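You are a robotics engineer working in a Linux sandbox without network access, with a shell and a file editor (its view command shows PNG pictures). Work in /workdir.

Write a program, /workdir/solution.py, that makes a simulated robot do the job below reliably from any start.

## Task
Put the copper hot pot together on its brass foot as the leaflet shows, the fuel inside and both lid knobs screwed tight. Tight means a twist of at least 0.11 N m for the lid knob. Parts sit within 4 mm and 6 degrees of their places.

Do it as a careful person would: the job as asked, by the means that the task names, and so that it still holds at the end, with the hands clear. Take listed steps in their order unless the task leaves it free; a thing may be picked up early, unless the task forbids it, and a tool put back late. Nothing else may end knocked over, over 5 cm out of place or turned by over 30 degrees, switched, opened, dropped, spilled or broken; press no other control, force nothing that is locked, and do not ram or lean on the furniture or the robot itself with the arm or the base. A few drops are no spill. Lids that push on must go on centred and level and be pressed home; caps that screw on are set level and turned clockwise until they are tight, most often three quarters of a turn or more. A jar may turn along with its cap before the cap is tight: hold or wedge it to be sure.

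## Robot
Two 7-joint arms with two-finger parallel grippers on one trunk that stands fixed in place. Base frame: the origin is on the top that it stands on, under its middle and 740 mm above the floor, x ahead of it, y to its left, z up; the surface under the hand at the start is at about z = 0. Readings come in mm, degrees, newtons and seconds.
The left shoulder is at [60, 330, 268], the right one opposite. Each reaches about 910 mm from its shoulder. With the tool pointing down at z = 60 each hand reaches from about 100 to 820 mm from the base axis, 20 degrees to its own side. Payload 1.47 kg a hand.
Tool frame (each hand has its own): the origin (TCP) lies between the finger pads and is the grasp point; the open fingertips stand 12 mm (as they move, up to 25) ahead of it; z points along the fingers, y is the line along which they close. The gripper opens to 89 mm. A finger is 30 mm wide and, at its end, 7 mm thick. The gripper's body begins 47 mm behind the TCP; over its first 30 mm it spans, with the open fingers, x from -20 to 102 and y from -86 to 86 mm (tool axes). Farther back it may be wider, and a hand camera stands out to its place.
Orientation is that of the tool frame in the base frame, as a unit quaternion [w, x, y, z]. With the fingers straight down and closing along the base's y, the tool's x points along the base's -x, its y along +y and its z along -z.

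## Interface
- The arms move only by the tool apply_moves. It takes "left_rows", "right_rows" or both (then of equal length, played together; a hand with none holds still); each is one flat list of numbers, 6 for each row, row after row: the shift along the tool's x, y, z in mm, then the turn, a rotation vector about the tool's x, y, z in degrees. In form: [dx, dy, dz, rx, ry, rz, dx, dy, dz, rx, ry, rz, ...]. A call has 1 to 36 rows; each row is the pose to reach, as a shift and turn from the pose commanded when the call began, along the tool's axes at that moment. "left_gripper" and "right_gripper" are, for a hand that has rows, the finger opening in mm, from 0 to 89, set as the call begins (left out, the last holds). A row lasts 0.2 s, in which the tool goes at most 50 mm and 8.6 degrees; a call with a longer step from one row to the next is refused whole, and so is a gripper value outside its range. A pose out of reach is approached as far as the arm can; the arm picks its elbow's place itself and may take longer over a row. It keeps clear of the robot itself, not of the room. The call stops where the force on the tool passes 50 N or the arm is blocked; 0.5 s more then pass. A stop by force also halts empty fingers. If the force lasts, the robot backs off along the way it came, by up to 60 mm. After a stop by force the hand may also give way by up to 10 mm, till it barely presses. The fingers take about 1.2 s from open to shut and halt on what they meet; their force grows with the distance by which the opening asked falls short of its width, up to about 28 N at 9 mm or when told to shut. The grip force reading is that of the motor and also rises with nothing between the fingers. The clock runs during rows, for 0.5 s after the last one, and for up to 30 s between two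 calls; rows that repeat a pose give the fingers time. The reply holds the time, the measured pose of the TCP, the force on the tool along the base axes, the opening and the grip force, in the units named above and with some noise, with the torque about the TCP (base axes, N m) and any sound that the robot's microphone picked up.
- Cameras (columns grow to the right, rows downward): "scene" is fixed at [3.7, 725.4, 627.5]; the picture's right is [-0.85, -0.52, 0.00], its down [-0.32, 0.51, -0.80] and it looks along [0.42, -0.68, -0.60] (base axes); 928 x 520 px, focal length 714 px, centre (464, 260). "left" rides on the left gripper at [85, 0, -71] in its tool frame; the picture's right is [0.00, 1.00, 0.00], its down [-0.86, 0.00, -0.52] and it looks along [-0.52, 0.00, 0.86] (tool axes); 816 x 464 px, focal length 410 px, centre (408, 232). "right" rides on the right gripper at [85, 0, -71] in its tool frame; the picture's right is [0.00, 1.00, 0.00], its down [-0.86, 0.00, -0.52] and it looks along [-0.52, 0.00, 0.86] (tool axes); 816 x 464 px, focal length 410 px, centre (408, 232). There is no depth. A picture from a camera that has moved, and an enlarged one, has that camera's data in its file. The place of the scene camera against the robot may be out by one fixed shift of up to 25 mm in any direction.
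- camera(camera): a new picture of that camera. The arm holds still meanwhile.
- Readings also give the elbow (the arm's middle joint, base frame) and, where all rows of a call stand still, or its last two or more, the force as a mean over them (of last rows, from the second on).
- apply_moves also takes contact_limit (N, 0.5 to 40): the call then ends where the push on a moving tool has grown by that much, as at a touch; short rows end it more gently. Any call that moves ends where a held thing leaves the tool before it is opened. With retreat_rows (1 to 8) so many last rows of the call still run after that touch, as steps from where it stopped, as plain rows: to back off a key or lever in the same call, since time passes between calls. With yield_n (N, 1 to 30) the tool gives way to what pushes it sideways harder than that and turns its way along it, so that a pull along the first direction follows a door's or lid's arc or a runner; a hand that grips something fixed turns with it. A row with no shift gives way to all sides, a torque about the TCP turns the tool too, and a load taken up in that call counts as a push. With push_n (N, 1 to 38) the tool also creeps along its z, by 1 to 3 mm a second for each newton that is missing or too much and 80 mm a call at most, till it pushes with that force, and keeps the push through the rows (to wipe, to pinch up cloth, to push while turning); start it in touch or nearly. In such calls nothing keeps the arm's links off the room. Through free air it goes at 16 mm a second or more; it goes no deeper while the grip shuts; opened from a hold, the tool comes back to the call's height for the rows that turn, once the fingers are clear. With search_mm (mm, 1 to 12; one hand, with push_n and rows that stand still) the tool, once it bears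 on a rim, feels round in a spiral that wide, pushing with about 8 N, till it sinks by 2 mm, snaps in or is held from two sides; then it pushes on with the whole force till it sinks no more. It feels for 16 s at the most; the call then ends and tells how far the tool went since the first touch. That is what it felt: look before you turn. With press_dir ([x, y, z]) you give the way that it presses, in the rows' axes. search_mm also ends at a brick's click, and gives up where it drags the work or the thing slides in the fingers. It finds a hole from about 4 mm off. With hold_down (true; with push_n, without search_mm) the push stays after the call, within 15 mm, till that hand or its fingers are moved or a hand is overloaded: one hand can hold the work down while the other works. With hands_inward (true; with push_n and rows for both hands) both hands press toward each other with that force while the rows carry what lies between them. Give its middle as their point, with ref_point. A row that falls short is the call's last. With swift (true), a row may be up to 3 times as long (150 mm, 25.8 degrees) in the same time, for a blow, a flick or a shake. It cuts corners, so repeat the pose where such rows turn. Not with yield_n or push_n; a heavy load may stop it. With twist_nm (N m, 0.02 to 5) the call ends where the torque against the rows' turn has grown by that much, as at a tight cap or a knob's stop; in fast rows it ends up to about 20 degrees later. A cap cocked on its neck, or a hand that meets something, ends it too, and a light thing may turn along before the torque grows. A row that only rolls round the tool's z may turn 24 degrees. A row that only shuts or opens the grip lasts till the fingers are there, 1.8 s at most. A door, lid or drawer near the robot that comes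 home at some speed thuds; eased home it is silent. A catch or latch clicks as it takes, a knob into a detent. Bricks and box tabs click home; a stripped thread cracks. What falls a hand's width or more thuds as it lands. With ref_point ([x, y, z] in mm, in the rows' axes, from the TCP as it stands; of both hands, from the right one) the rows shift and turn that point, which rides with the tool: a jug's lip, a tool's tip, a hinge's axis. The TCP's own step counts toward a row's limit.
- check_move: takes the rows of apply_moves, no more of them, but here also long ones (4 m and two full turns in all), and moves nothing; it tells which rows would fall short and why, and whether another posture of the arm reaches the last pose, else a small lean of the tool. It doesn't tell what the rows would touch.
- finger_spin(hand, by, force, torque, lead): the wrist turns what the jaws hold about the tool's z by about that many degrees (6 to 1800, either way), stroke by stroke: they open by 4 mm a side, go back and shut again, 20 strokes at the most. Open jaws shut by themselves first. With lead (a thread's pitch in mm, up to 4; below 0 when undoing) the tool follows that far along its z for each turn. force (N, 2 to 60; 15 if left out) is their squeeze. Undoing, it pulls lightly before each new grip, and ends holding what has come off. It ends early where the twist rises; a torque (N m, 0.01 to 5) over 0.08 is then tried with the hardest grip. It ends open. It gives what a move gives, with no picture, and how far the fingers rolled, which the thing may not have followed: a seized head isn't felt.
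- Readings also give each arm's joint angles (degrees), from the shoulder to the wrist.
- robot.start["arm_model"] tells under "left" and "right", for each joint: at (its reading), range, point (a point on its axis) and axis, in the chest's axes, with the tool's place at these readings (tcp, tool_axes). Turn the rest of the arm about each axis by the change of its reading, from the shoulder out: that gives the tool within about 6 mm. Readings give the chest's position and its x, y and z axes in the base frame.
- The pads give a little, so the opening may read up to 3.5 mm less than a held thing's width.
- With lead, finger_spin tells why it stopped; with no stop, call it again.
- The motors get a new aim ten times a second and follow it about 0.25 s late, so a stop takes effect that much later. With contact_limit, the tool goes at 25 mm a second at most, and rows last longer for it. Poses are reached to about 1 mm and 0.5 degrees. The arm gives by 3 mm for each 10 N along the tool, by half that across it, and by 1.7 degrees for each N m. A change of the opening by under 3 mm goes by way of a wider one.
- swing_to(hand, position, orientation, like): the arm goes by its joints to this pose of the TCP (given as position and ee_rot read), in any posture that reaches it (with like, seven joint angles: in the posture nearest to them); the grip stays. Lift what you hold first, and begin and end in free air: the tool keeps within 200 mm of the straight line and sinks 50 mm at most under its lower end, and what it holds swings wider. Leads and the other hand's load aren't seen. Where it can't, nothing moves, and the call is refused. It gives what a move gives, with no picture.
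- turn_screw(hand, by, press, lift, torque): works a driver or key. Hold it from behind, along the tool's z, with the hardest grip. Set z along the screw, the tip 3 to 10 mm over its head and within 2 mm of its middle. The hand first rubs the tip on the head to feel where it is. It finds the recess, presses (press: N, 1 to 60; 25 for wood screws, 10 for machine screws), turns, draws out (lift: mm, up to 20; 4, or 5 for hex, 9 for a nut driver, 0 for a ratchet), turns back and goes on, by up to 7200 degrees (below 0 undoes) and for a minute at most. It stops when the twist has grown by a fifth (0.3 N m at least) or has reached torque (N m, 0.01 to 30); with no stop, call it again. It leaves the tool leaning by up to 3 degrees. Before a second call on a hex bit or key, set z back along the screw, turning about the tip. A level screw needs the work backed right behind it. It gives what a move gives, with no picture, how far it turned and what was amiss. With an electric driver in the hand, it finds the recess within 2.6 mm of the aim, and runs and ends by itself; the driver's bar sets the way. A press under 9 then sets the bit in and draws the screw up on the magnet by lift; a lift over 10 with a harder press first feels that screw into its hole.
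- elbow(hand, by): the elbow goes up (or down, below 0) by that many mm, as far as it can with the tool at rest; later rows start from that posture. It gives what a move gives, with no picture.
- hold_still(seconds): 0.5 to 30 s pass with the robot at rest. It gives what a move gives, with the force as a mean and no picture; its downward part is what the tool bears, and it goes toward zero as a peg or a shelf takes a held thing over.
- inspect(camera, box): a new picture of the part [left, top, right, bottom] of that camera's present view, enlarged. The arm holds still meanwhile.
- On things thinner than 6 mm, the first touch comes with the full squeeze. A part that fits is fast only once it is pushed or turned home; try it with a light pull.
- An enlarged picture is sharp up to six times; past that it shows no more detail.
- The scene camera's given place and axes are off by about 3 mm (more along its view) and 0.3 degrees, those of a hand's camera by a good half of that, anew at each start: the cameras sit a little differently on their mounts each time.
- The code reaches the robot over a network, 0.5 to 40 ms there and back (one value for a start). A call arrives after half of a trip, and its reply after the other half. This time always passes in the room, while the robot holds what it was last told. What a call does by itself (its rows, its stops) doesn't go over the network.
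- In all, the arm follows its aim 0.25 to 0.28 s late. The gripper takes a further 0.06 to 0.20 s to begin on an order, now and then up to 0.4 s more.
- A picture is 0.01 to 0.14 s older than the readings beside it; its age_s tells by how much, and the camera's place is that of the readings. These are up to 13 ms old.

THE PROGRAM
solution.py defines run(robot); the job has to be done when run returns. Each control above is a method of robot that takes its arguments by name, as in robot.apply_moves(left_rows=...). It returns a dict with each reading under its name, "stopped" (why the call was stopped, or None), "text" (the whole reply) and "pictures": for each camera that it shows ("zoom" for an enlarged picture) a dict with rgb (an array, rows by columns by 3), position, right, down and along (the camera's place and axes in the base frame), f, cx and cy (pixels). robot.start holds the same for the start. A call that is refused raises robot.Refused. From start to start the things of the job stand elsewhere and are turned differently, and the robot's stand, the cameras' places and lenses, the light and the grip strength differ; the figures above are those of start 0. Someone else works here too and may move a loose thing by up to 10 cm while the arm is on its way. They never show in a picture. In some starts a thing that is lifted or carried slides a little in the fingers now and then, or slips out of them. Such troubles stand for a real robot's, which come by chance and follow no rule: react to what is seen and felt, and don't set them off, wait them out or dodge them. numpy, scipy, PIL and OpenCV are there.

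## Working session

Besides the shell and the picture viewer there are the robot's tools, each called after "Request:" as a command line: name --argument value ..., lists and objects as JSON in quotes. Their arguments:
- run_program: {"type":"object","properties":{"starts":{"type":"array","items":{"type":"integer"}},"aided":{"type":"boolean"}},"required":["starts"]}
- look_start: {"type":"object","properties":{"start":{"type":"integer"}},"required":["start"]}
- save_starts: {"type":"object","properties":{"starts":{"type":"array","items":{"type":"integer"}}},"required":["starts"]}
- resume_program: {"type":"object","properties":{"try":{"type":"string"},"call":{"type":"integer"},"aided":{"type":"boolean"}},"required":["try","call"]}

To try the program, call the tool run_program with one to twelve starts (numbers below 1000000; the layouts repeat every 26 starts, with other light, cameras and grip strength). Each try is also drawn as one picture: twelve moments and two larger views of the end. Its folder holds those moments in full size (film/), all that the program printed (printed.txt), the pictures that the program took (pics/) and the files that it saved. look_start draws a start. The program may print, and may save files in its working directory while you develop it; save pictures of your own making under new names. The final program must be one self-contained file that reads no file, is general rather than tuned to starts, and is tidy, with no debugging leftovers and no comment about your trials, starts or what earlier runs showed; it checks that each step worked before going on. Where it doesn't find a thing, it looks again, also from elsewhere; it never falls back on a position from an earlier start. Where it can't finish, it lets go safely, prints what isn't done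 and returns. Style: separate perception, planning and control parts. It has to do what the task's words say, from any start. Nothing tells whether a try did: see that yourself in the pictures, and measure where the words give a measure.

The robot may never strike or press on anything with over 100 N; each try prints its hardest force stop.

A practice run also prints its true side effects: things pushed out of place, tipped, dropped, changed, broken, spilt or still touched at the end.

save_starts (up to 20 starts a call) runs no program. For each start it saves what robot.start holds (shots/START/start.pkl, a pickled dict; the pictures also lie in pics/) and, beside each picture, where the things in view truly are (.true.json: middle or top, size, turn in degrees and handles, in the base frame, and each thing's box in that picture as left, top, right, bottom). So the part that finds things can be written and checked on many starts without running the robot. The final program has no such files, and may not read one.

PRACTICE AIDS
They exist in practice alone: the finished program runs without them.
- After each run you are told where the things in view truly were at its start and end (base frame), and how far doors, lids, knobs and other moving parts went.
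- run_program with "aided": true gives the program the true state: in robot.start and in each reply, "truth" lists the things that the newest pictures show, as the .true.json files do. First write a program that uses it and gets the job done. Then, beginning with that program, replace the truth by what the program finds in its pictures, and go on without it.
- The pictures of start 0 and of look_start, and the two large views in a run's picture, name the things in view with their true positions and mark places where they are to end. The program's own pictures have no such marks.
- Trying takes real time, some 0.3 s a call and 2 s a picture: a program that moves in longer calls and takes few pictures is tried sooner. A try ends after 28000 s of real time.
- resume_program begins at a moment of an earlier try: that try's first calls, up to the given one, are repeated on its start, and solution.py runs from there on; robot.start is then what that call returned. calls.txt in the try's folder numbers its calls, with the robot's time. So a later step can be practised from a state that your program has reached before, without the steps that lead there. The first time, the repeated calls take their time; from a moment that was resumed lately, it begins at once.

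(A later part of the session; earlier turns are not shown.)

```bash
cd /workdir && cat src/70_job.py
```

```text
# ======================================================================================
# Control: the job
# ======================================================================================

TIGHT = 0.17                # the twist that a knob is given; 0.11 is asked
ENTRY = 8.0                 # how far a knob goes over its stud before the thread takes
THREAD = 900.0              # a knob runs freely for at least this many degrees
ATTEMPTS = 14               # at one step


class Assembly(Worker):
    def __init__(self, robot):
        super().__init__(robot)
        self.disturbed = False      # whether the pot may have been knocked since it was last checked

    # ---- fetching a part -------------------------------------------------------------

    def plan(self, step, body, yaw_known):
        if step.shape is KNOB:
            return self.first_in_reach(body, self.planner.knob_transfers(body))
        wanted_yaw = None
        if yaw_known:
            wanted_yaw = self.scene.part(BOWL).pose.yaw if step.shape is LID else self.planner.best_stud_line()
        return self.first_in_reach(body, self.planner.transfers(step, body, wanted_yaw))

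    def locate(self, step):
        """The part to fit next: one that has gone astray, else the one farthest from the pot."""
        shape, foot = step.shape, self.scene.part(FOOT).pose.p
        if self.lost is not None and level_distance(self.lost, self.scene.seat(step, self.lost).p) < 25:
            self.lost = Body(shape, self.scene.seat(step, self.lost)).middle
        known = [body for body in self.scene.loose if body.shape is shape]
        known.sort(key=lambda body: (body.on_its_feet, -level_distance(body.pose.p, foot)))
        if known and not known[0].on_its_feet:
            self.lose(known[0])
        return known[0] if known and self.lost is None else self.search(shape)

    def is_in_place(self, step, body):
        """Whether a part that was found on the pot can stay where it is."""
        if step.shape is KNOB:
            return self.scene.is_on_stud(body)
        return self.scene.is_seated(step, body) and self.sits(step, body)

    def fetch(self, step):
        """The step's part and how to take it; without a transfer if it is on its seat already."""
        doubted = []            # places where it seemed to stand, but did not
        for _ in range(8):
            body = self.locate(step)
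            if body.on_its_feet and all(level_distance(body.pose.p, place) > 8 for place in doubted[-1:]):
                if self.disturbed:
                    self.audit()
                transfer, planned_for = self.plan(step, body, False), body.pose.p
                arm = transfer.arm if transfer else self.planner.best_arm(body.pose.p)
                self.calibrate(arm)
                if not self.examine(arm, body, transfer and transfer.yaw):
                    print(f"The {step.shape.name} is not where it was.")
                    doubted.append(body.pose.p)
                    self.lose(body)
                    continue
                if step.shape in RODS or level_distance(planned_for, body.pose.p) > 12:
                    transfer = self.plan(step, body, step.shape in RODS)
                if transfer:
                    self.calibrate(transfer.arm)
                    return body, transfer
            elif self.is_in_place(step, body):
                return body, None
            self.rescue(body)
        raise Setback(f"the {step.shape.name} cannot be taken")

    # ---- seating a part --------------------------------------------------------------

    def remeasure(self, view, body, load):
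        """Correct the place of a part of the pot, if enough of it is in sight."""
        others = [load.body, *self.scene.near(body)]
        fit = fit_standing(view, body.shape, body.pose, others, search=3, slack=(2, 2, 0, 0, 0, 0))
        if fit.points >= 40 and fit.support >= SEEN:
            body.pose = fit.pose
        elif fit.points >= 100 and fit.support < 0.3:
            raise Setback(f"the {body.shape.name} is not where it was")

    def seat(self, step, yaw):
        """Lower the part in the hand onto its base till it bears there."""
        load, base = self.load, self.scene.part(step.base)
        arm = load.arm
        top = max(body.top for body in self.scene.built)
        target = upright(self.scene.target(step), yaw)
        above = (top + 18 - target.p[2]) * UP
        self.travel(arm, load.tool_for(target.shifted(above)))
        for _ in range(3):
            view = arm.look_at(Body(load.shape, load.body.pose.shifted(-10 * UP)), 25)
            self.measure_load(load, view)
            self.remeasure(view, base, load)
            target = upright(self.scene.target(step), yaw)
            goal = load.tool_for(target)
            arm.line(goal.shifted(above))
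            if step.shape is TABLET:        # the fingers do not fit into the cup
                fingertips = goal(hand_points(GRIPS[TABLET].width))[:, 2].min()
                arm.lower(goal.shifted(max(top + 1.5 - fingertips, 0) * UP))
                home = load.body.pose.p[2] < top - 2
            else:
                arm.lower(goal.shifted(-3.5 * UP))
                home = abs(load.body.pose.p[2] - target.p[2]) < 2.2
            load.check()
            if home:
                return
            print(f"The {step.shape.name} stopped {load.body.pose.p[2] - target.p[2]:.1f} mm over its seat.")
            arm.line(goal.shifted(above), step=10)
        raise Setback(f"the {step.shape.name} does not go home")

    def sits(self, step, body):
        """Look at a part on the pot; True if it sits as it should."""
        arm = self.planner.best_arm(body.pose.p)
        self.calibrate(arm)
        arm = self.go_near(arm, body, tool_yaw(arm.aim))
        view, near = arm.look_at(body, 25), self.scene.near(body)
        seat = upright(self.scene.seat(step, body.pose.p).p, body.pose.yaw)
        fit = fit_standing(view, body.shape, seat, near, search=6, slack=(5, 5, 1.5, 2, 2, 0))
        if fit.support < SEEN or not self.scene.is_seated(step, Body(body.shape, fit.pose)):
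            return False
        level = upright([*fit.pose.p[:2], seat.p[2]], body.pose.yaw)
        body.pose = fit_standing(view, body.shape, level, near, search=1.5, slack=(2, 2, 0, 0, 0, 0)).pose
        if step.shape in RODS:
            self.measure_yaw(arm, body, view)
        return step.shape is not LID or abs(wrap(body.pose.yaw - self.scene.part(BOWL).pose.yaw, 180)) < 3

    def centre_tablet(self, step, tablet):
        """Slide a tablet that has dropped to one side of its cup to the middle, under the fingertips."""
        for _ in range(2):
            shift = (self.scene.seats(step)[0].p - tablet.pose.p) * (1, 1, 0)
            if np.linalg.norm(shift) < 2.8:
                return
            arm = self.planner.best_arm(tablet.pose.p)
            touch = Pose(tablet.pose.p + (TABLET.height + fingertip_reach(0)) * UP, tool_down(tool_yaw(arm.aim)))
            self.travel(arm, touch.shifted(20 * UP))
            arm.set_fingers(0)
            if arm.lower(touch.shifted(-3 * UP), gentle=8):
                arm.follow(line_path(arm.aim, arm.aim.shifted(shift), 0.7), push_n=3)
            arm.rise(25)
            if not self.sits(step, tablet):
                raise Setback("the fuel tablet does not sit right")

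    def audit(self):
        """Measure the pot again after a mishap, and take off what has left its seat."""
        built = self.scene.built
        foot, arm = built[0], self.planner.best_arm(built[0].pose.p)
        self.calibrate(arm)
        poses = [viewpoint(foot.pose.p + 40 * heading(yaw), 250 + built[-1].top, yaw) for yaw in YAWS]
        arm = self.go_to_view(arm, poses)
        view = arm.look(foot.pose.p, 170)
        for search in (8, 30, 110):
            fit = fit_standing(view, FOOT, foot.pose, self.scene.near(foot), search, slack=(5, 5, 0, 0, 0, 0))
            if fit.support >= SEEN and fit.points >= 40:
                shift = fit.pose.p - foot.pose.p
                for body in built if np.linalg.norm(shift) > 1.5 else ():
                    body.pose = body.pose.shifted(shift)
                break
        else:
            if len(built) == 1:
                built.clear()
                raise Setback("the brass foot is not where it was")
        if built[-1].shape is KNOB:
            self.knob_is_home(arm, built[-1])
        elif len(built) > 1 and not self.sits(STEPS[len(built) - 2], built[-1]):
            self.scene.loose.append(built.pop())
            raise Setback(f"the {self.scene.loose[-1].shape.name} has left its seat")
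        self.disturbed = False

    # ---- the knobs -------------------------------------------------------------------

    def start_knob(self, step, transfer, yaw):
        """Push the knob in the hand over its stud, down to where the thread begins."""
        load, lid = self.load, self.scene.part(LID)
        arm = load.arm

        def over_stud(height):
            stud = self.scene.seat(step, transfer.target).p
            return load.tool_for(upright(stud + (STUD_TIP - step.seat + height) * UP, yaw))

        def depth():
            return lid.pose.p[2] + STUD_TIP - load.body.pose.p[2]

        self.travel(arm, over_stud(13))
        self.remeasure(arm.look(), lid, load)
        for _ in range(4):
            view = arm.look(load.body.pose.p, 32)
            self.measure_load(load, view)
            stud = fit_yaw(view, lid, STUD, [load.body], search=4)
            if stud.support >= 0.5:
                lid.pose = stud.pose
            if load.body.pose.tilt > 8:
                raise Setback("the knob sits askew in the fingers")
            arm.settle(over_stud(2), load.held.p, 0.4)
            arm.follow([arm.aim] * 12, push_n=6)
            if depth() < ENTRY - 1.5 and load.is_held:
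                arm.follow([arm.aim] * 6, push_n=6)
            if depth() < 3 and load.is_held:
                arm.follow([arm.aim] * 5, push_n=6, search_mm=2)
            load.check()
            if depth() >= 3 or not self.lifts_off(load, over_stud(13)):
                load.held = load.held.shifted((ENTRY - depth()) * UP)
                return
            print("The knob has missed its stud.")
        raise Setback("the knob does not go over its stud")

    def lifts_off(self, load, goal):
        """Lift the knob off its stud; if the lid comes up with it, put both down again and return False."""
        arm, lid, down = load.arm, self.scene.part(LID), load.arm.aim
        arm.line(goal, step=5)
        others = [load.body, *self.scene.near(lid)]
        fit = fit_standing(arm.look(), LID, lid.pose, others, search=3, slack=(2, 2, 0, 0, 0, 0))
        if fit.support >= SEEN:
            lid.pose = fit.pose
        else:
            arm.lower(down)
        return fit.support >= SEEN

    def screw_knob(self, load, transfer):
        """Turn the knob clockwise, stroke by stroke, till it is tight; False if it only spins."""
        arm, place = load.arm, load.body.pose.p
        first, sweep = transfer.final_yaw, transfer.stroke

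        def turning(by, step):
            count = int(np.ceil(abs(by) / step))
            return [arm.aim.turned(turn(-by * share * UP), place) for share in np.arange(1, count + 1) / count]

        def left_to_turn():
            return wrap(tool_yaw(arm.tool) - first + sweep)

        for turned in np.arange(0, 2 * THREAD, sweep):
            stopped = arm.follow(turning(sweep, 7.5 if turned + sweep < THREAD else 3), push_n=2, twist_nm=0.07)
            while stopped and load.is_held and left_to_turn() > -3:
                twist = arm.twist()
                if twist >= TIGHT:
                    print(f"The knob is tight at {twist:.2f} N m.")
                    arm.follow(turning(-3.3, 1))        # ease off, as the twist has pushed the lid off centre
                    return True
                arm.follow(turning(np.clip((TIGHT + 0.02 - twist) / 0.015, 2, 5), 2.5))
            arm.set_fingers(GRIPS[KNOB].width + 8)
            regrip = grasp_pose(KNOB, upright(place - 1.5 * UP), first)
            arm.move(line_path(arm.aim, regrip, turn_step=16), swift=True)
            arm.set_fingers(0)
            load.check()
        return False

    def measure_top(self, view):
        """Find how the lid, the chimney and the bowl's handles have moved as a knob was tightened."""
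        lid, chimney, bowl = (self.scene.part(shape) for shape in (LID, CHIMNEY, BOWL))
        for body in (lid, chimney):
            fit = fit_standing(view, body.shape, body.pose, self.scene.near(body), search=6, slack=(5, 5, 0, 0, 0, 0))
            if fit.support >= SEEN:
                body.pose = fit.pose
        bowl.pose = upright([*(lid.pose.p + chimney.pose.p)[:2] / 2, bowl.pose.p[2]], bowl.pose.yaw)
        handles = fit_yaw(view, bowl, HANDLE, self.scene.near(bowl), search=10)
        if handles.support >= 0.38 and handles.points >= 20:
            bowl.pose = handles.pose

    def knob_is_home(self, arm, knob):
        """Look at a knob that was screwed on; True if it is down on the lid."""
        lid = self.scene.part(LID)
        arm = self.go_near(arm, knob, azimuth(knob.pose.p - lid.pose.p))
        view = arm.look_at(knob, 25)
        self.measure_top(arm.look())
        fit = fit_standing(view, KNOB, knob.pose, self.scene.near(knob), search=8, slack=(5, 5, 1.5, 2, 2, 0))
        if fit.support < SEEN:
            return False
        lid.pose = upright(lid.pose.p, lid.pose.yaw + wrap(azimuth(fit.pose.p - lid.pose.p) - lid.pose.yaw, 180))
        for other in self.scene.knobs():
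            other.pose = self.scene.seat(KNOB_STEP, other.pose.p)
        knob.pose = upright(fit.pose.p)
        return self.scene.is_seated(KNOB_STEP, Body(KNOB, fit.pose))

    def fit_knob(self, step, knob, transfer):
        if transfer:
            yaw = knob.pose.yaw + transfer.final_yaw - transfer.yaw
            self.pick(knob, transfer)
            self.start_knob(step, transfer, yaw)
            load, self.load = self.load, None       # from here on it stays on its stud
            knob = load.body
            self.scene.loose.append(knob)
        else:
            seat = self.scene.seat(step, knob.middle)
            knob.pose = upright([*knob.middle[:2], seat.p[2] + 1])
            transfer = self.first_in_reach(knob, cheapest_first(
                stroke for arm in self.arms for stroke in self.planner.strokes(arm, seat)))
            if not transfer:
                raise Setback("the knob on its stud is out of reach")
            self.calibrate(transfer.arm)
            load = self.grip(knob, transfer)
        if not self.screw_knob(load, transfer):
            if self.lifts_off(load, load.arm.aim.shifted(20 * UP)):
                self.load = load
                self.forget(knob)
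            raise Setback("the knob does not come tight")
        self.let_go(load)
        if not self.knob_is_home(load.arm, knob):
            raise Setback("the knob is not down on the lid")
        return knob

    def straighten(self, body, play):
        """Tightening pushes the bowl and the lid about: take the chimney or the lid and set it in the middle."""
        foot, knobs = self.scene.part(FOOT).pose.p, self.scene.knobs()
        for _ in range(3):
            twist = wrap(self.scene.part(BOWL).pose.yaw - body.pose.yaw, 180) if body.shape is LID else 0.0
            if level_distance(body.pose.p, foot) < play and abs(twist) < 2.5:
                return
            transfer = self.first_in_reach(body, self.planner.grips_on_pot(body))
            if not transfer:
                break
            arm = transfer.arm
            self.calibrate(arm)
            load = self.grip(body, transfer)
            centred = upright([*foot[:2], body.pose.p[2]], body.pose.yaw + twist)
            arm.move(line_path(arm.aim, load.tool_for(centred), 1.0, 1.0))
            self.let_go(load)
            for moved in (*knobs, body) if body.shape is LID else (body,):
                moved.pose = centred @ body.pose.inverse() @ moved.pose
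            self.knob_is_home(arm, min(knobs, key=lambda knob: level_distance(knob.pose.p, arm.tool(CAMERA_MOUNT.p))))
        print(f"The {body.shape.name} stays {level_distance(body.pose.p, foot):.1f} mm off the foot's axis.")

    # ---- the steps -------------------------------------------------------------------

    def find_foot(self):
        feet = [body for body in self.scene.loose if body.shape is FOOT]
        foot = feet[0] if feet else self.search(FOOT)
        arm = self.planner.best_arm(foot.pose.p, *[body.pose.p for body in self.scene.loose if body.shape is CUP])
        self.calibrate(arm)
        found = self.examine(arm, foot)
        self.forget(foot)
        if not found:
            raise Setback("the brass foot is not where it was")
        foot.pose = upright([*foot.pose.p[:2], 0])
        self.scene.built.append(foot)

    def fit(self, step):
        body, transfer = self.fetch(step)
        if step.shape is KNOB:
            body = self.fit_knob(step, body, transfer)
        elif transfer:
            yaw = body.pose.yaw + transfer.final_yaw - transfer.yaw
            self.pick(body, transfer)
            self.seat(step, yaw)
            body = self.release()
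            if not self.sits(step, body):
                raise Setback(f"the {step.shape.name} does not sit right")
        if step.shape is TABLET:
            self.centre_tablet(step, body)
        self.forget(body)
        self.scene.built.append(body)
        print(f"The {step.shape.name} is fitted.")

    def carry_on(self):
        """Go on from wherever the job stands."""
        built = self.scene.built
        if not self.scene.others():
            self.take_stock()
            for arm in self.arms[::-1]:
                self.calibrate(arm)
        if not built:
            self.find_foot()
        while len(built) <= len(STEPS):
            step = STEPS[len(built) - 1]
            if step.shape is DAMPER:
                self.straighten(self.scene.part(CHIMNEY), 2.6)
                self.straighten(self.scene.part(LID), 2.3)
            self.fit(step)
            self.planner.unrest = 0.0

    def build(self):
        """Work till the pot is together; a setback is passed on once a step has used up its attempts."""
        used, setback = Counter(), None
        while True:
            try:
                if setback:
                    self.free_hands()
                if isinstance(setback, OutOfReach):
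                    self.use(None)
                return self.carry_on()
            except Setback as trouble:
                setback, stage = trouble, len(self.scene.built)
                used[stage] += setback.attempts
                if used[stage] >= ATTEMPTS:
                    raise
                print(f"Setback: {setback}.")
                self.planner.unrest = min(0.1 * (used[stage] - 1), 0.8)
                self.disturbed = stage > 0

    def withdraw(self):
        """Put down whatever is still held and take both hands away."""
        for _ in range(3):
            try:
                self.free_hands()
                self.use(None)
                return
            except Setback as setback:
                print(f"Setback: {setback}.")


def run(robot):
    job = Assembly(robot)
    try:
        job.build()
        outcome = "The hot pot is together."
    except Exception as reason:
        left = ", ".join(step.shape.name for step in STEPS[max(len(job.scene.built) - 1, 0):])
        outcome = f"Not done: {left}. Given up because {reason}."
    job.withdraw()
    print(outcome)
```

```bash
cd /workdir && rm -rf src_v7 && cp -r src src_v7 && cp solution.py v/final_v7.py && md5sum solution.py
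```

```text
af56d9df4387724392866c640a12e8a3  solution.py
```

Request:
run_program --starts '[3016,3017,3018,3019,3020,3021,3022,3023,3024,3025,3026,3027]'

```text
start 3016: the program ran to its end; ended at 575 s after 478 calls; force stops 0; side effects: none; picture: runs/033_start3016/film.png
truly, at the start (base frame, mm): brass foot middle [190.0, 57.0, 7.0], turned -102.0 degrees; fuel cup middle [440.0, 10.0, 11.0], turned -129.0 degrees; fuel tablet middle [453.0, 141.0, 9.0], turned 174.0 degrees; vented stand middle [453.0, 333.0, 29.0], turned 91.0 degrees; copper bowl middle [288.0, 282.0, 38.0], turned -179.0 degrees; copper chimney middle [347.0, 126.0, 35.0], turned 37.0 degrees; ring lid middle [278.0, -136.0, 16.0], turned -88.0 degrees; brass damper middle [413.0, -218.0, 16.0], turned -106.0 degrees; lid knob middle [399.0, -69.0, 13.0], turned 67.0 degrees; lid knob middle [352.0, 50.0, 13.0], turned -157.0 degrees; bitter melon ring middle [375.0, 508.0, 13.0], turned 141.0 degrees; copper pot leaflet middle [632.0, 48.0, 133.0], turned -89.0 degrees; pierced corn round middle [375.0, 582.0, 17.0], turned 141.0 degrees; food tray middle [266.0, 545.0, 6.0], turned -90.0 degrees; slotted divider middle [346.0, -386.0, 37.0], turned 0.0 degrees; skewer leaflet middle [610.0, 655.0, 133.0], turned -90.0 degrees
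truly, at the end (base frame, mm): brass foot middle [190.0, 57.0, 7.0], turned -102.0 degrees; copper bowl middle [191.0, 54.0, 94.0], turned -167.0 degrees; copper chimney middle [191.0, 55.0, 153.0], turned 4.0 degrees; ring lid middle [190.0, 55.0, 122.0], turned -166.0 degrees; brass damper middle [191.0, 55.0, 196.0], turned -106.0 degrees; lid knob middle [253.0, 71.0, 128.0], turned -159.0 degrees; lid knob middle [127.0, 39.0, 128.0], turned 63.0 degrees; pierced corn round middle [303.0, 582.0, 17.0], turned 124.0 degrees; bitter melon ring middle [229.0, 508.0, 13.0], turned 107.0 degrees; food tray middle [266.0, 545.0, 6.0], turned -90.0 degrees; slotted divider middle [346.0, -492.0, 37.0], turned 0.0 degrees; square pot middle [346.0, -675.0, 32.0], turned -90.0 degrees; bitter melon ring middle [303.0, 508.0, 13.0], turned 124.0 degrees; pierced corn round middle [375.0, 582.0, 17.0], turned 141.0 degrees; slotted divider middle [346.0, -456.0, 37.0], turned 0.0 degrees; bitter melon ring middle [375.0, 508.0, 13.0], turned 141.0 degrees
The fuel cup is fitted.
The fuel tablet is fitted.
The vented stand is fitted.
The copper bowl is fitted.
The copper chimney is fitted.
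The ring lid is fitted.
The knob is tight at 0.17 N m.
The lid knob is fitted.
The knob is tight at 0.20 N m.
The lid knob is fitted.
The brass damper is fitted.
The hot pot is together.

start 3017: the program ran to its end; ended at 581 s after 481 calls; force stops 0; side effects: none; picture: runs/033_start3017/film.png
truly, at the start (base frame, mm): brass foot middle [269.0, 268.0, 7.0], turned -97.0 degrees; fuel cup middle [231.0, 438.0, 11.0], turned -178.0 degrees; fuel tablet middle [416.0, 515.0, 9.0], turned 31.0 degrees; vented stand middle [373.0, 628.0, 29.0], turned 83.0 degrees; copper bowl middle [173.0, 602.0, 38.0], turned -24.0 degrees; copper chimney middle [358.0, 418.0, 35.0], turned 81.0 degrees; ring lid middle [201.0, 57.0, 16.0], turned 26.0 degrees; brass damper middle [412.0, 94.0, 16.0], turned -31.0 degrees; lid knob middle [473.0, 421.0, 13.0], turned 127.0 degrees; lid knob middle [559.0, 82.0, 13.0], turned -118.0 degrees; bitter melon ring middle [157.0, 808.0, 13.0], turned 90.0 degrees; slotted divider middle [346.0, -86.0, 37.0], turned 0.0 degrees; pierced corn round middle [157.0, 882.0, 17.0], turned 90.0 degrees; bitter melon ring middle [229.0, 808.0, 13.0], turned 107.0 degrees; slotted divider middle [346.0, -122.0, 37.0], turned 0.0 degrees; pierced corn round middle [229.0, 882.0, 17.0], turned 107.0 degrees
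truly, at the end (base frame, mm): brass foot middle [269.0, 268.0, 7.0], turned -97.0 degrees; vented stand middle [270.0, 269.0, 35.0], turned 99.0 degrees; copper bowl middle [271.0, 269.0, 94.0], turned -108.0 degrees; copper chimney middle [271.0, 268.0, 153.0], turned 48.0 degrees; ring lid middle [270.0, 269.0, 122.0], turned 70.0 degrees; brass damper middle [270.0, 267.0, 196.0], turned -13.0 degrees; lid knob middle [247.0, 208.0, 128.0], turned -90.0 degrees; lid knob middle [292.0, 330.0, 128.0], turned 87.0 degrees; bitter melon ring middle [375.0, 808.0, 13.0], turned 141.0 degrees; food tray middle [266.0, 845.0, 6.0], turned -90.0 degrees; square pot middle [346.0, -375.0, 32.0], turned -90.0 degrees
The fuel cup is fitted.
The fuel tablet is fitted.
The vented stand is fitted.
The copper bowl is fitted.
The copper chimney is fitted.
The ring lid is fitted.
The knob is tight at 0.18 N m.
The lid knob is fitted.
The knob is tight at 0.20 N m.
The lid knob is fitted.
The brass damper is fitted.
The hot pot is together.

start 3018: the program ran to its end; ended at 615 s after 506 calls; force stops 0; side effects: none; picture: runs/033_start3018/film.png
truly, at the start (base frame, mm): brass foot middle [222.0, 370.0, 7.0], turned -99.0 degrees; fuel cup middle [406.0, 488.0, 11.0], turned 89.0 degrees; fuel tablet middle [396.0, 355.0, 9.0], turned -126.0 degrees; vented stand middle [403.0, 587.0, 29.0], turned 81.0 degrees; copper bowl middle [221.0, 584.0, 38.0], turned -155.0 degrees; copper chimney middle [422.0, 273.0, 35.0], turned 111.0 degrees; ring lid middle [180.0, 165.0, 16.0], turned 90.0 degrees; brass damper middle [307.0, 122.0, 16.0], turned -167.0 degrees; lid knob middle [370.0, 24.0, 13.0], turned 65.0 degrees; lid knob middle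 [310.0, 214.0, 13.0], turned 13.0 degrees; copper pot leaflet middle [577.0, 363.0, 133.0], turned -91.0 degrees; slotted divider middle [296.0, -86.0, 37.0], turned 0.0 degrees; slotted divider middle [296.0, -122.0, 37.0], turned 0.0 degrees; slotted divider middle [296.0, -156.0, 37.0], turned 0.0 degrees; divider rack middle [296.0, -139.0, 14.0], turned -90.0 degrees; slotted divider middle [296.0, -192.0, 37.0], turned 0.0 degrees
truly, at the end (base frame, mm): brass foot middle [223.0, 370.0, 7.0], turned -99.0 degrees; vented stand middle [223.0, 369.0, 35.0], turned 69.0 degrees; copper bowl middle [224.0, 368.0, 94.0], turned 106.0 degrees; copper chimney middle [224.0, 368.0, 153.0], turned 142.0 degrees; ring lid middle [223.0, 370.0, 122.0], turned 107.0 degrees; brass damper middle [223.0, 369.0, 196.0], turned -107.0 degrees; lid knob middle [242.0, 308.0, 128.0], turned 85.0 degrees; lid knob middle [204.0, 432.0, 128.0], turned -120.0 degrees; bitter melon ring middle [253.0, 808.0, 13.0], turned 124.0 degrees; bitter melon ring middle [179.0, 808.0, 13.0], turned 107.0 degrees; bitter melon ring middle [325.0, 808.0, 13.0], turned 141.0 degrees; bitter melon ring middle [107.0, 808.0, 13.0], turned 90.0 degrees; square pot middle [296.0, -375.0, 32.0], turned -90.0 degrees; food tray middle [216.0, 845.0, 6.0], turned -90.0 degrees; pierced corn round middle [253.0, 882.0, 17.0], turned 124.0 degrees; pierced corn round middle [179.0, 882.0, 17.0], turned 107.0 degrees
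Setback: the arm fell short.
Setback: the fuel cup is no longer under the hand.
The fuel cup is not where it was.
The fuel cup is fitted.
The fuel tablet is fitted.
The vented stand is fitted.
The copper bowl is fitted.
The copper chimney is fitted.
The ring lid is fitted.
The knob is tight at 0.18 N m.
The lid knob is fitted.
The knob is tight at 0.18 N m.
The lid knob is fitted.
The brass damper is fitted.
The hot pot is together.

start 3019: the program ran to its end; ended at 590 s after 481 calls; force stops 0; side effects: none; picture: runs/033_start3019/film.png
truly, at the start (base frame, mm): brass foot middle [221.0, 383.0, 7.0], turned -93.0 degrees; fuel cup middle [379.0, 562.0, 11.0], turned 75.0 degrees; fuel tablet middle [253.0, 548.0, 9.0], turned -2.0 degrees; vented stand middle [408.0, 670.0, 29.0], turned 82.0 degrees; copper bowl middle [101.0, 591.0, 38.0], turned 121.0 degrees; copper chimney middle [340.0, 235.0, 35.0], turned -26.0 degrees; ring lid middle [201.0, 90.0, 16.0], turned -180.0 degrees; brass damper middle [441.0, 216.0, 16.0], turned -79.0 degrees; lid knob middle [376.0, 435.0, 13.0], turned -94.0 degrees; lid knob middle [358.0, 115.0, 13.0], turned -82.0 degrees; bitter melon ring middle [107.0, 858.0, 13.0], turned 90.0 degrees; slotted divider middle [296.0, -36.0, 37.0], turned 0.0 degrees; bitter melon ring middle [179.0, 858.0, 13.0], turned 107.0 degrees; slotted divider middle [296.0, -72.0, 37.0], turned 0.0 degrees; pierced corn round middle [107.0, 932.0, 17.0], turned 90.0 degrees; slotted divider middle [296.0, -106.0, 37.0], turned 0.0 degrees
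truly, at the end (base frame, mm): brass foot middle [222.0, 383.0, 7.0], turned -93.0 degrees; fuel cup middle [222.0, 383.0, 17.0], turned 105.0 degrees; vented stand middle [220.0, 382.0, 35.0], turned -161.0 degrees; copper bowl middle [222.0, 383.0, 94.0], turned 100.0 degrees; copper chimney middle [221.0, 383.0, 153.0], turned 0.0 degrees; ring lid middle [221.0, 382.0, 122.0], turned -79.0 degrees; brass damper middle [222.0, 382.0, 196.0], turned -49.0 degrees; lid knob middle [233.0, 318.0, 128.0], turned 142.0 degrees; lid knob middle [208.0, 446.0, 128.0], turned 79.0 degrees; bitter melon ring middle [253.0, 858.0, 13.0], turned 124.0 degrees; bitter melon ring middle [179.0, 858.0, 13.0], turned 107.0 degrees; bitter melon ring middle [325.0, 858.0, 13.0], turned 141.0 degrees; food tray middle [216.0, 895.0, 6.0], turned -90.0 degrees; square pot middle [296.0, -325.0, 32.0], turned -90.0 degrees; pierced corn round middle [253.0, 932.0, 17.0], turned 124.0 degrees; pierced corn round middle [179.0, 932.0, 17.0], turned 107.0 degrees
The fuel cup stopped 3.2 mm over its seat.
The fuel cup is fitted.
The fuel tablet is fitted.
The vented stand is fitted.
The copper bowl is fitted.
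The copper chimney is fitted.
The ring lid is fitted.
The knob is tight at 0.17 N m.
The lid knob is fitted.
The knob is tight at 0.18 N m.
The lid knob is fitted.
The brass damper is fitted.
The hot pot is together.

start 3020: the program ran to its end; ended at 804 s after 642 calls; force stops 0; side effects: none; picture: runs/033_start3020/film.png
truly, at the start (base frame, mm): brass foot middle [222.0, 51.0, 7.0], turned 161.0 degrees; fuel cup middle [387.0, 238.0, 11.0], turned 6.0 degrees; fuel tablet middle [488.0, -118.0, 9.0], turned 90.0 degrees; vented stand middle [461.0, 337.0, 29.0], turned 89.0 degrees; copper bowl middle [226.0, 259.0, 38.0], turned 14.0 degrees; copper chimney middle [385.0, 103.0, 35.0], turned -5.0 degrees; ring lid middle [327.0, -240.0, 16.0], turned -59.0 degrees; brass damper middle [370.0, -14.0, 16.0], turned -4.0 degrees; lid knob middle [551.0, -204.0, 13.0], turned -3.0 degrees; lid knob middle [435.0, 34.0, 13.0], turned -34.0 degrees; copper pot leaflet middle [629.0, 83.0, 133.0], turned -88.0 degrees; slotted divider middle [346.0, -386.0, 37.0], turned 0.0 degrees; slotted divider middle [346.0, -422.0, 37.0], turned 0.0 degrees; slotted divider middle [346.0, -456.0, 37.0], turned 0.0 degrees; slotted divider middle [346.0, -492.0, 37.0], turned 0.0 degrees; divider rack middle [346.0, -439.0, 14.0], turned -90.0 degrees
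truly, at the end (base frame, mm): brass foot middle [222.0, 51.0, 7.0], turned 161.0 degrees; vented stand middle [220.0, 50.0, 35.0], turned 28.0 degrees; copper bowl middle [221.0, 52.0, 94.0], turned 29.0 degrees; copper chimney middle [222.0, 52.0, 153.0], turned 27.0 degrees; ring lid middle [221.0, 53.0, 122.0], turned 30.0 degrees; brass damper middle [221.0, 51.0, 196.0], turned -19.0 degrees; lid knob middle [278.0, 85.0, 128.0], turned -38.0 degrees; lid knob middle [165.0, 21.0, 128.0], turned -47.0 degrees; pierced corn round middle [229.0, 582.0, 17.0], turned 107.0 degrees; pierced corn round middle [303.0, 582.0, 17.0], turned 124.0 degrees; bitter melon ring middle [229.0, 508.0, 13.0], turned 107.0 degrees; food tray middle [266.0, 545.0, 6.0], turned -90.0 degrees; slotted divider middle [346.0, -492.0, 37.0], turned 0.0 degrees; square pot middle [346.0, -675.0, 32.0], turned -90.0 degrees; bitter melon ring middle [157.0, 508.0, 13.0], turned 90.0 degrees; bitter melon ring middle [303.0, 508.0, 13.0], turned 124.0 degrees
The fuel cup is fitted.
Setback: stopped in row 12 (left hand): the held thing left the tool.
The fuel tablet is fitted.
The vented stand is fitted.
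The copper bowl is fitted.
The copper chimney is not where it was.
Setback: stopped in row 5 (left hand): the held thing left the tool.
Moving the copper chimney to a free place; it is tilted by 95 degrees.
Setback: the copper bowl has left its seat.
Moving the copper bowl to a free place; it is tilted by 1 degrees.
The copper bowl is fitted.
The copper chimney is fitted.
The ring lid is fitted.
The knob is tight at 0.18 N m.
The lid knob is fitted.
The knob is tight at 0.17 N m.
The lid knob is fitted.
The brass damper is fitted.
The hot pot is together.

start 3021: the program ran to its end; ended at 579 s after 458 calls; force stops 0; side effects: none; picture: runs/033_start3021/film.png
truly, at the start (base frame, mm): brass foot middle [277.0, 83.0, 7.0], turned -68.0 degrees; fuel cup middle [424.0, 227.0, 11.0], turned 103.0 degrees; fuel tablet middle [466.0, 154.0, 9.0], turned -178.0 degrees; vented stand middle [454.0, 322.0, 29.0], turned 87.0 degrees; copper bowl middle [245.0, 308.0, 38.0], turned 32.0 degrees; copper chimney middle [436.0, -27.0, 35.0], turned 44.0 degrees; ring lid middle [288.0, -118.0, 16.0], turned -86.0 degrees; brass damper middle [427.0, -152.0, 16.0], turned -71.0 degrees; lid knob middle [494.0, -135.0, 13.0], turned -95.0 degrees; lid knob middle [455.0, -291.0, 13.0], turned 43.0 degrees; copper pot leaflet middle [634.0, 83.0, 133.0], turned -88.0 degrees; slotted divider middle [346.0, -386.0, 37.0], turned 0.0 degrees; bitter melon ring middle [375.0, 508.0, 13.0], turned 141.0 degrees; slotted divider middle [346.0, -421.0, 37.0], turned 0.0 degrees; bitter melon ring middle [302.0, 508.0, 13.0], turned 124.0 degrees; bitter melon ring middle [229.0, 508.0, 13.0], turned 107.0 degrees
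truly, at the end (base frame, mm): brass foot middle [277.0, 84.0, 7.0], turned -68.0 degrees; fuel cup middle [277.0, 83.0, 17.0], turned 73.0 degrees; fuel tablet middle [276.0, 83.0, 19.0], turned 150.0 degrees; vented stand middle [278.0, 83.0, 35.0], turned 43.0 degrees; copper bowl middle [277.0, 83.0, 94.0], turned -29.0 degrees; copper chimney middle [277.0, 83.0, 153.0], turned 45.0 degrees; ring lid middle [277.0, 82.0, 122.0], turned -29.0 degrees; brass damper middle [277.0, 83.0, 196.0], turned -41.0 degrees; lid knob middle [334.0, 51.0, 128.0], turned 135.0 degrees; lid knob middle [220.0, 113.0, 128.0], turned -149.0 degrees; pierced corn round middle [229.0, 582.0, 17.0], turned 107.0 degrees; pierced corn round middle [156.0, 582.0, 17.0], turned 90.0 degrees; pierced corn round middle [302.0, 582.0, 17.0], turned 124.0 degrees; pierced lotus slice middle [208.0, 695.0, 12.0], turned 141.0 degrees; bitter melon ring middle [229.0, 508.0, 13.0], turned 107.0 degrees; fish cake tube middle [131.0, 695.0, 17.0], turned 141.0 degrees
The fuel cup is fitted.
The fuel tablet is fitted.
The vented stand is fitted.
The copper bowl is fitted.
The copper chimney is fitted.
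The ring lid is fitted.
The knob is tight at 0.17 N m.
The lid knob is fitted.
The knob is tight at 0.17 N m.
The lid knob is fitted.
The brass damper is fitted.
The hot pot is together.

start 3022: the program ran to its end; ended at 609 s after 477 calls; force stops 0; side effects: none; picture: runs/033_start3022/film.png
truly, at the start (base frame, mm): brass foot middle [234.0, 46.0, 7.0], turned 76.0 degrees; fuel cup middle [468.0, 159.0, 11.0], turned 68.0 degrees; fuel tablet middle [422.0, 84.0, 9.0], turned 87.0 degrees; vented stand middle [442.0, 308.0, 29.0], turned -77.0 degrees; copper bowl middle [237.0, 261.0, 38.0], turned 166.0 degrees; copper chimney middle [559.0, -226.0, 35.0], turned -97.0 degrees; ring lid middle [271.0, -211.0, 16.0], turned 97.0 degrees; brass damper middle [430.0, -69.0, 16.0], turned 176.0 degrees; lid knob middle [418.0, -2.0, 13.0], turned -82.0 degrees; lid knob middle [347.0, -90.0, 13.0], turned -169.0 degrees; copper pot leaflet middle [630.0, 70.0, 133.0], turned -90.0 degrees; slotted divider middle [346.0, -386.0, 37.0], turned 0.0 degrees
truly, at the end (base frame, mm): brass foot middle [234.0, 46.0, 7.0], turned 76.0 degrees; fuel cup middle [233.0, 47.0, 17.0], turned 38.0 degrees; vented stand middle [235.0, 45.0, 35.0], turned -123.0 degrees; copper bowl middle [235.0, 44.0, 94.0], turned -152.0 degrees; copper chimney middle [236.0, 44.0, 153.0], turned -38.0 degrees; ring lid middle [234.0, 45.0, 122.0], turned -152.0 degrees; brass damper middle [235.0, 44.0, 196.0], turned 160.0 degrees; lid knob middle [292.0, 76.0, 128.0], turned -145.0 degrees; lid knob middle [177.0, 14.0, 128.0], turned 80.0 degrees; pierced corn round middle [229.0, 582.0, 17.0], turned 107.0 degrees; pierced corn round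 middle [303.0, 582.0, 17.0], turned 124.0 degrees; bitter melon ring middle [229.0, 508.0, 13.0], turned 107.0 degrees; food tray middle [266.0, 545.0, 6.0], turned -90.0 degrees; square pot middle [346.0, -675.0, 32.0], turned -90.0 degrees; slotted divider middle [346.0, -492.0, 37.0], turned 0.0 degrees; bitter melon ring middle [157.0, 508.0, 13.0], turned 90.0 degrees
The fuel cup is fitted.
The fuel tablet is fitted.
The vented stand is fitted.
The copper bowl is fitted.
The copper chimney is fitted.
The ring lid is fitted.
The knob is tight at 0.18 N m.
The lid knob is fitted.
The knob is tight at 0.20 N m.
The lid knob is fitted.
The brass damper is fitted.
The hot pot is together.

start 3023: the program ran to its end; ended at 576 s after 470 calls; force stops 0; side effects: none; picture: runs/033_start3023/film.png
truly, at the start (base frame, mm): brass foot middle [298.0, 70.0, 7.0], turned -90.0 degrees; fuel cup middle [464.0, 164.0, 11.0], turned -126.0 degrees; fuel tablet middle [445.0, 84.0, 9.0], turned 79.0 degrees; vented stand middle [446.0, 288.0, 29.0], turned 77.0 degrees; copper bowl middle [243.0, 268.0, 38.0], turned -24.0 degrees; copper chimney middle [368.0, -93.0, 35.0], turned -29.0 degrees; ring lid middle [188.0, -128.0, 16.0], turned -12.0 degrees; brass damper middle [479.0, -26.0, 16.0], turned -70.0 degrees; lid knob middle [524.0, -197.0, 13.0], turned -146.0 degrees; lid knob middle [400.0, -199.0, 13.0], turned 146.0 degrees; copper pot leaflet middle [635.0, 113.0, 133.0], turned -89.0 degrees; slotted divider middle [346.0, -386.0, 37.0], turned 0.0 degrees; slotted divider middle [346.0, -422.0, 37.0], turned 0.0 degrees; slotted divider middle [346.0, -456.0, 37.0], turned 0.0 degrees; divider rack middle [346.0,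 -439.0, 14.0], turned -90.0 degrees
truly, at the end (base frame, mm): brass foot middle [298.0, 70.0, 7.0], turned -90.0 degrees; fuel cup middle [298.0, 70.0, 17.0], turned -156.0 degrees; fuel tablet middle [297.0, 70.0, 19.0], turned 62.0 degrees; vented stand middle [299.0, 71.0, 35.0], turned 31.0 degrees; copper bowl middle [298.0, 69.0, 94.0], turned -34.0 degrees; copper chimney middle [298.0, 69.0, 153.0], turned -33.0 degrees; ring lid middle [299.0, 70.0, 122.0], turned -33.0 degrees; brass damper middle [298.0, 70.0, 196.0], turned -39.0 degrees; lid knob middle [353.0, 34.0, 128.0], turned 163.0 degrees; lid knob middle [245.0, 106.0, 128.0], turned 37.0 degrees; pierced corn round middle [229.0, 582.0, 17.0], turned 107.0 degrees; pierced corn round middle [157.0, 582.0, 17.0], turned 90.0 degrees; pierced corn round middle [303.0, 582.0, 17.0], turned 124.0 degrees; pierced lotus slice middle [208.0, 695.0, 12.0], turned 141.0 degrees; bitter melon ring middle [229.0, 508.0, 13.0], turned 107.0 degrees; fish cake tube middle [131.0, 695.0, 17.0], turned 141.0 degrees
The fuel cup is fitted.
The fuel tablet is fitted.
The vented stand is fitted.
The copper bowl is fitted.
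The copper chimney is fitted.
The ring lid is fitted.
The knob is tight at 0.18 N m.
The lid knob is fitted.
The knob is tight at 0.21 N m.
The lid knob is fitted.
The brass damper is fitted.
The hot pot is together.

start 3024: the program ran to its end; ended at 669 s after 532 calls; force stops 0; side effects: none; picture: runs/033_start3024/film.png
truly, at the start (base frame, mm): brass foot middle [265.0, 65.0, 7.0], turned -96.0 degrees; fuel cup middle [451.0, 179.0, 11.0], turned -111.0 degrees; fuel tablet middle [478.0, 71.0, 9.0], turned 83.0 degrees; vented stand middle [451.0, 286.0, 29.0], turned 104.0 degrees; copper bowl middle [272.0, 293.0, 38.0], turned -3.0 degrees; copper chimney middle [404.0, 101.0, 35.0], turned 90.0 degrees; ring lid middle [249.0, -245.0, 16.0], turned 73.0 degrees; brass damper middle [393.0, -30.0, 16.0], turned -180.0 degrees; lid knob middle [274.0, -94.0, 13.0], turned 54.0 degrees; lid knob middle [434.0, -302.0, 13.0], turned 166.0 degrees; copper pot leaflet middle [633.0, 52.0, 133.0], turned -91.0 degrees; slotted divider middle [346.0, -386.0, 37.0], turned 0.0 degrees; slotted divider middle [346.0, -422.0, 37.0], turned 0.0 degrees
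truly, at the end (base frame, mm): brass foot middle [265.0, 65.0, 7.0], turned -96.0 degrees; fuel cup middle [265.0, 66.0, 17.0], turned -141.0 degrees; vented stand middle [265.0, 66.0, 35.0], turned 56.0 degrees; copper bowl middle [266.0, 65.0, 94.0], turned 41.0 degrees; copper chimney middle [266.0, 65.0, 153.0], turned 71.0 degrees; ring lid middle [266.0, 66.0, 122.0], turned 42.0 degrees; brass damper middle [266.0, 65.0, 196.0], turned -180.0 degrees; lid knob middle [218.0, 22.0, 128.0], turned -44.0 degrees; lid knob middle [315.0, 109.0, 128.0], turned -157.0 degrees; pierced corn round middle [229.0, 582.0, 17.0], turned 107.0 degrees; pierced corn round middle [157.0, 582.0, 17.0], turned 90.0 degrees; pierced corn round middle [303.0, 582.0, 17.0], turned 124.0 degrees; pierced lotus slice middle [208.0, 695.0, 12.0], turned 141.0 degrees; bitter melon ring middle [229.0, 508.0, 13.0], turned 107.0 degrees; square pot middle [346.0, -675.0, 32.0], turned -90.0 degrees; slotted divider middle [346.0, -492.0, 37.0], turned 0.0 degrees
The fuel cup is fitted.
The fuel tablet is fitted.
The vented stand is fitted.
Setback: stopped in row 7 (left hand): the held thing left the tool.
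The copper bowl is fitted.
The copper chimney is fitted.
The ring lid is fitted.
The knob is tight at 0.19 N m.
The lid knob is fitted.
The knob is tight at 0.17 N m.
The lid knob is fitted.
The brass damper is fitted.
The hot pot is together.

start 3025: the program ran to its end; ended at 587 s after 486 calls; force stops 0; side effects: none; picture: runs/033_start3025/film.png
truly, at the start (base frame, mm): brass foot middle [338.0, 256.0, 7.0], turned -92.0 degrees; fuel cup middle [482.0, 309.0, 11.0], turned 99.0 degrees; fuel tablet middle [353.0, 392.0, 9.0], turned -92.0 degrees; vented stand middle [404.0, 503.0, 29.0], turned 106.0 degrees; copper bowl middle [207.0, 546.0, 38.0], turned 160.0 degrees; copper chimney middle [238.0, 125.0, 35.0], turned -173.0 degrees; ring lid middle [330.0, -34.0, 16.0], turned -9.0 degrees; brass damper middle [313.0, 118.0, 16.0], turned 7.0 degrees; lid knob middle [456.0, -35.0, 13.0], turned -118.0 degrees; lid knob middle [390.0, 107.0, 13.0], turned -119.0 degrees; copper pot leaflet middle [634.0, 278.0, 133.0], turned -91.0 degrees; slotted divider middle [346.0, -186.0, 37.0], turned 0.0 degrees; slotted divider middle [346.0, -222.0, 37.0], turned 0.0 degrees; slotted divider middle [346.0, -256.0, 37.0], turned 0.0 degrees; bitter melon ring middle [375.0, 708.0, 13.0], turned 141.0 degrees; bitter melon ring middle [303.0, 708.0, 13.0], turned 124.0 degrees
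truly, at the end (base frame, mm): brass foot middle [338.0, 256.0, 7.0], turned -92.0 degrees; fuel cup middle [338.0, 256.0, 17.0], turned 98.0 degrees; vented stand middle [337.0, 257.0, 35.0], turned 60.0 degrees; copper bowl middle [336.0, 257.0, 94.0], turned 75.0 degrees; copper chimney middle [336.0, 257.0, 153.0], turned -146.0 degrees; ring lid middle [337.0, 256.0, 122.0], turned 74.0 degrees; brass damper middle [337.0, 256.0, 196.0], turned 37.0 degrees; lid knob middle [319.0, 194.0, 128.0], turned -108.0 degrees; lid knob middle [355.0, 319.0, 128.0], turned 102.0 degrees; bitter melon ring middle [229.0, 708.0, 13.0], turned 107.0 degrees; bitter melon ring middle [157.0, 708.0, 13.0], turned 90.0 degrees; bitter melon ring middle [303.0, 708.0, 13.0], turned 124.0 degrees; food tray middle [266.0, 745.0, 6.0], turned -90.0 degrees; pierced corn round middle [229.0, 782.0, 17.0], turned 107.0 degrees; square pot middle [346.0, -475.0, 32.0], turned -90.0 degrees; bitter melon ring middle [375.0, 708.0, 13.0], turned 141.0 degrees
The fuel cup is fitted.
The fuel tablet is fitted.
The vented stand is fitted.
The copper bowl is fitted.
The copper chimney is fitted.
The ring lid is fitted.
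The knob is tight at 0.29 N m.
The lid knob is fitted.
The knob is tight at 0.21 N m.
The lid knob is fitted.
The brass damper is fitted.
The hot pot is together.

start 3026: the program ran to its end; ended at 665 s after 525 calls; force stops 0; side effects: none; picture: runs/033_start3026/film.png
truly, at the start (base frame, mm): brass foot middle [140.0, -4.0, 7.0], turned -96.0 degrees; fuel cup middle [447.0, 176.0, 11.0], turned 82.0 degrees; fuel tablet middle [439.0, 89.0, 9.0], turned -61.0 degrees; vented stand middle [451.0, 323.0, 29.0], turned -10.0 degrees; copper bowl middle [262.0, 218.0, 38.0], turned 47.0 degrees; copper chimney middle [416.0, 6.0, 35.0], turned -141.0 degrees; ring lid middle [238.0, -210.0, 16.0], turned 82.0 degrees; brass damper middle [516.0, -292.0, 16.0], turned 61.0 degrees; lid knob middle [391.0, -233.0, 13.0], turned -152.0 degrees; lid knob middle [453.0, -111.0, 13.0], turned -170.0 degrees; copper pot leaflet middle [630.0, 70.0, 133.0], turned -90.0 degrees; slotted divider middle [346.0, -386.0, 37.0], turned 0.0 degrees; slotted divider middle [346.0, -421.0, 37.0], turned 0.0 degrees; slotted divider middle [346.0, -456.0, 37.0], turned 0.0 degrees; divider rack middle [346.0, -439.0, 14.0], turned -90.0 degrees; slotted divider middle [346.0, -491.0, 37.0], turned 0.0 degrees
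truly, at the end (base frame, mm): brass foot middle [140.0, -4.0, 7.0], turned -96.0 degrees; fuel cup middle [139.0, -4.0, 17.0], turned 25.0 degrees; fuel tablet middle [139.0, -5.0, 19.0], turned -109.0 degrees; vented stand middle [139.0, -5.0, 35.0], turned -87.0 degrees; copper bowl middle [140.0, -5.0, 94.0], turned -77.0 degrees; copper chimney middle [140.0, -5.0, 153.0], turned -174.0 degrees; ring lid middle [139.0, -6.0, 122.0], turned 104.0 degrees; brass damper middle [140.0, -4.0, 196.0], turned 142.0 degrees; lid knob middle [123.0, 57.0, 128.0], turned 5.0 degrees; lid knob middle [155.0, -69.0, 128.0], turned 97.0 degrees; pierced corn round middle [302.0, 582.0, 17.0], turned 124.0 degrees; pierced lotus slice middle [208.0, 695.0, 12.0], turned 141.0 degrees; food tray middle [266.0, 545.0, 6.0], turned -90.0 degrees; bitter melon ring middle [302.0, 508.0, 13.0], turned 124.0 degrees; slotted divider middle [346.0, -491.0, 37.0], turned 0.0 degrees; square pot middle [346.0, -675.0, 32.0], turned -90.0 degrees
Setback: stopped in row 8 (left hand): the held thing left the tool.
The fuel cup is fitted.
The fuel tablet is fitted.
The vented stand is fitted.
The copper bowl is fitted.
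The copper chimney is fitted.
The ring lid is fitted.
Setback: the lid knob is no longer under the hand.
The lid knob is not where it was.
The knob is tight at 0.22 N m.
The lid knob is fitted.
The knob is tight at 0.21 N m.
The lid knob is fitted.
The brass damper is fitted.
The hot pot is together.

start 3027: the program ran to its end; ended at 579 s after 479 calls; force stops 0; side effects: none; picture: runs/033_start3027/film.png
truly, at the start (base frame, mm): brass foot middle [284.0, 268.0, 7.0], turned -97.0 degrees; fuel cup middle [441.0, 371.0, 11.0], turned 91.0 degrees; fuel tablet middle [421.0, 238.0, 9.0], turned -127.0 degrees; vented stand middle [420.0, 515.0, 29.0], turned 107.0 degrees; copper bowl middle [221.0, 490.0, 38.0], turned -125.0 degrees; copper chimney middle [424.0, 34.0, 35.0], turned 178.0 degrees; ring lid middle [262.0, 41.0, 16.0], turned 170.0 degrees; brass damper middle [454.0, 138.0, 16.0], turned -157.0 degrees; lid knob middle [444.0, -60.0, 13.0], turned 159.0 degrees; lid knob middle [532.0, 25.0, 13.0], turned -15.0 degrees; slotted divider middle [346.0, -186.0, 37.0], turned 0.0 degrees; bitter melon ring middle [375.0, 708.0, 13.0], turned 141.0 degrees; bitter melon ring middle [302.0, 708.0, 13.0], turned 124.0 degrees; slotted divider middle [346.0, -221.0, 37.0], turned 0.0 degrees; pierced corn round middle [375.0, 782.0, 17.0], turned 141.0 degrees; slotted divider middle [346.0, -256.0, 37.0], turned 0.0 degrees
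truly, at the end (base frame, mm): brass foot middle [284.0, 268.0, 7.0], turned -97.0 degrees; fuel cup middle [285.0, 267.0, 17.0], turned 76.0 degrees; vented stand middle [286.0, 269.0, 35.0], turned 61.0 degrees; copper bowl middle [287.0, 268.0, 94.0], turned -107.0 degrees; copper chimney middle [286.0, 268.0, 153.0], turned -154.0 degrees; ring lid middle [286.0, 267.0, 122.0], turned -108.0 degrees; brass damper middle [286.0, 268.0, 196.0], turned -142.0 degrees; lid knob middle [305.0, 329.0, 128.0], turned -9.0 degrees; lid knob middle [266.0, 205.0, 128.0], turned 27.0 degrees; food tray middle [266.0, 745.0, 6.0], turned -90.0 degrees; bitter melon ring middle [375.0, 708.0, 13.0], turned 141.0 degrees; square pot middle [346.0, -475.0, 32.0], turned -90.0 degrees
The fuel cup is fitted.
The fuel tablet is fitted.
The vented stand is fitted.
The copper bowl is fitted.
The copper chimney is fitted.
The ring lid is fitted.
The knob is tight at 0.18 N m.
The lid knob is fitted.
The knob is tight at 0.19 N m.
The lid knob is fitted.
The brass damper is fitted.
The hot pot is together.
```

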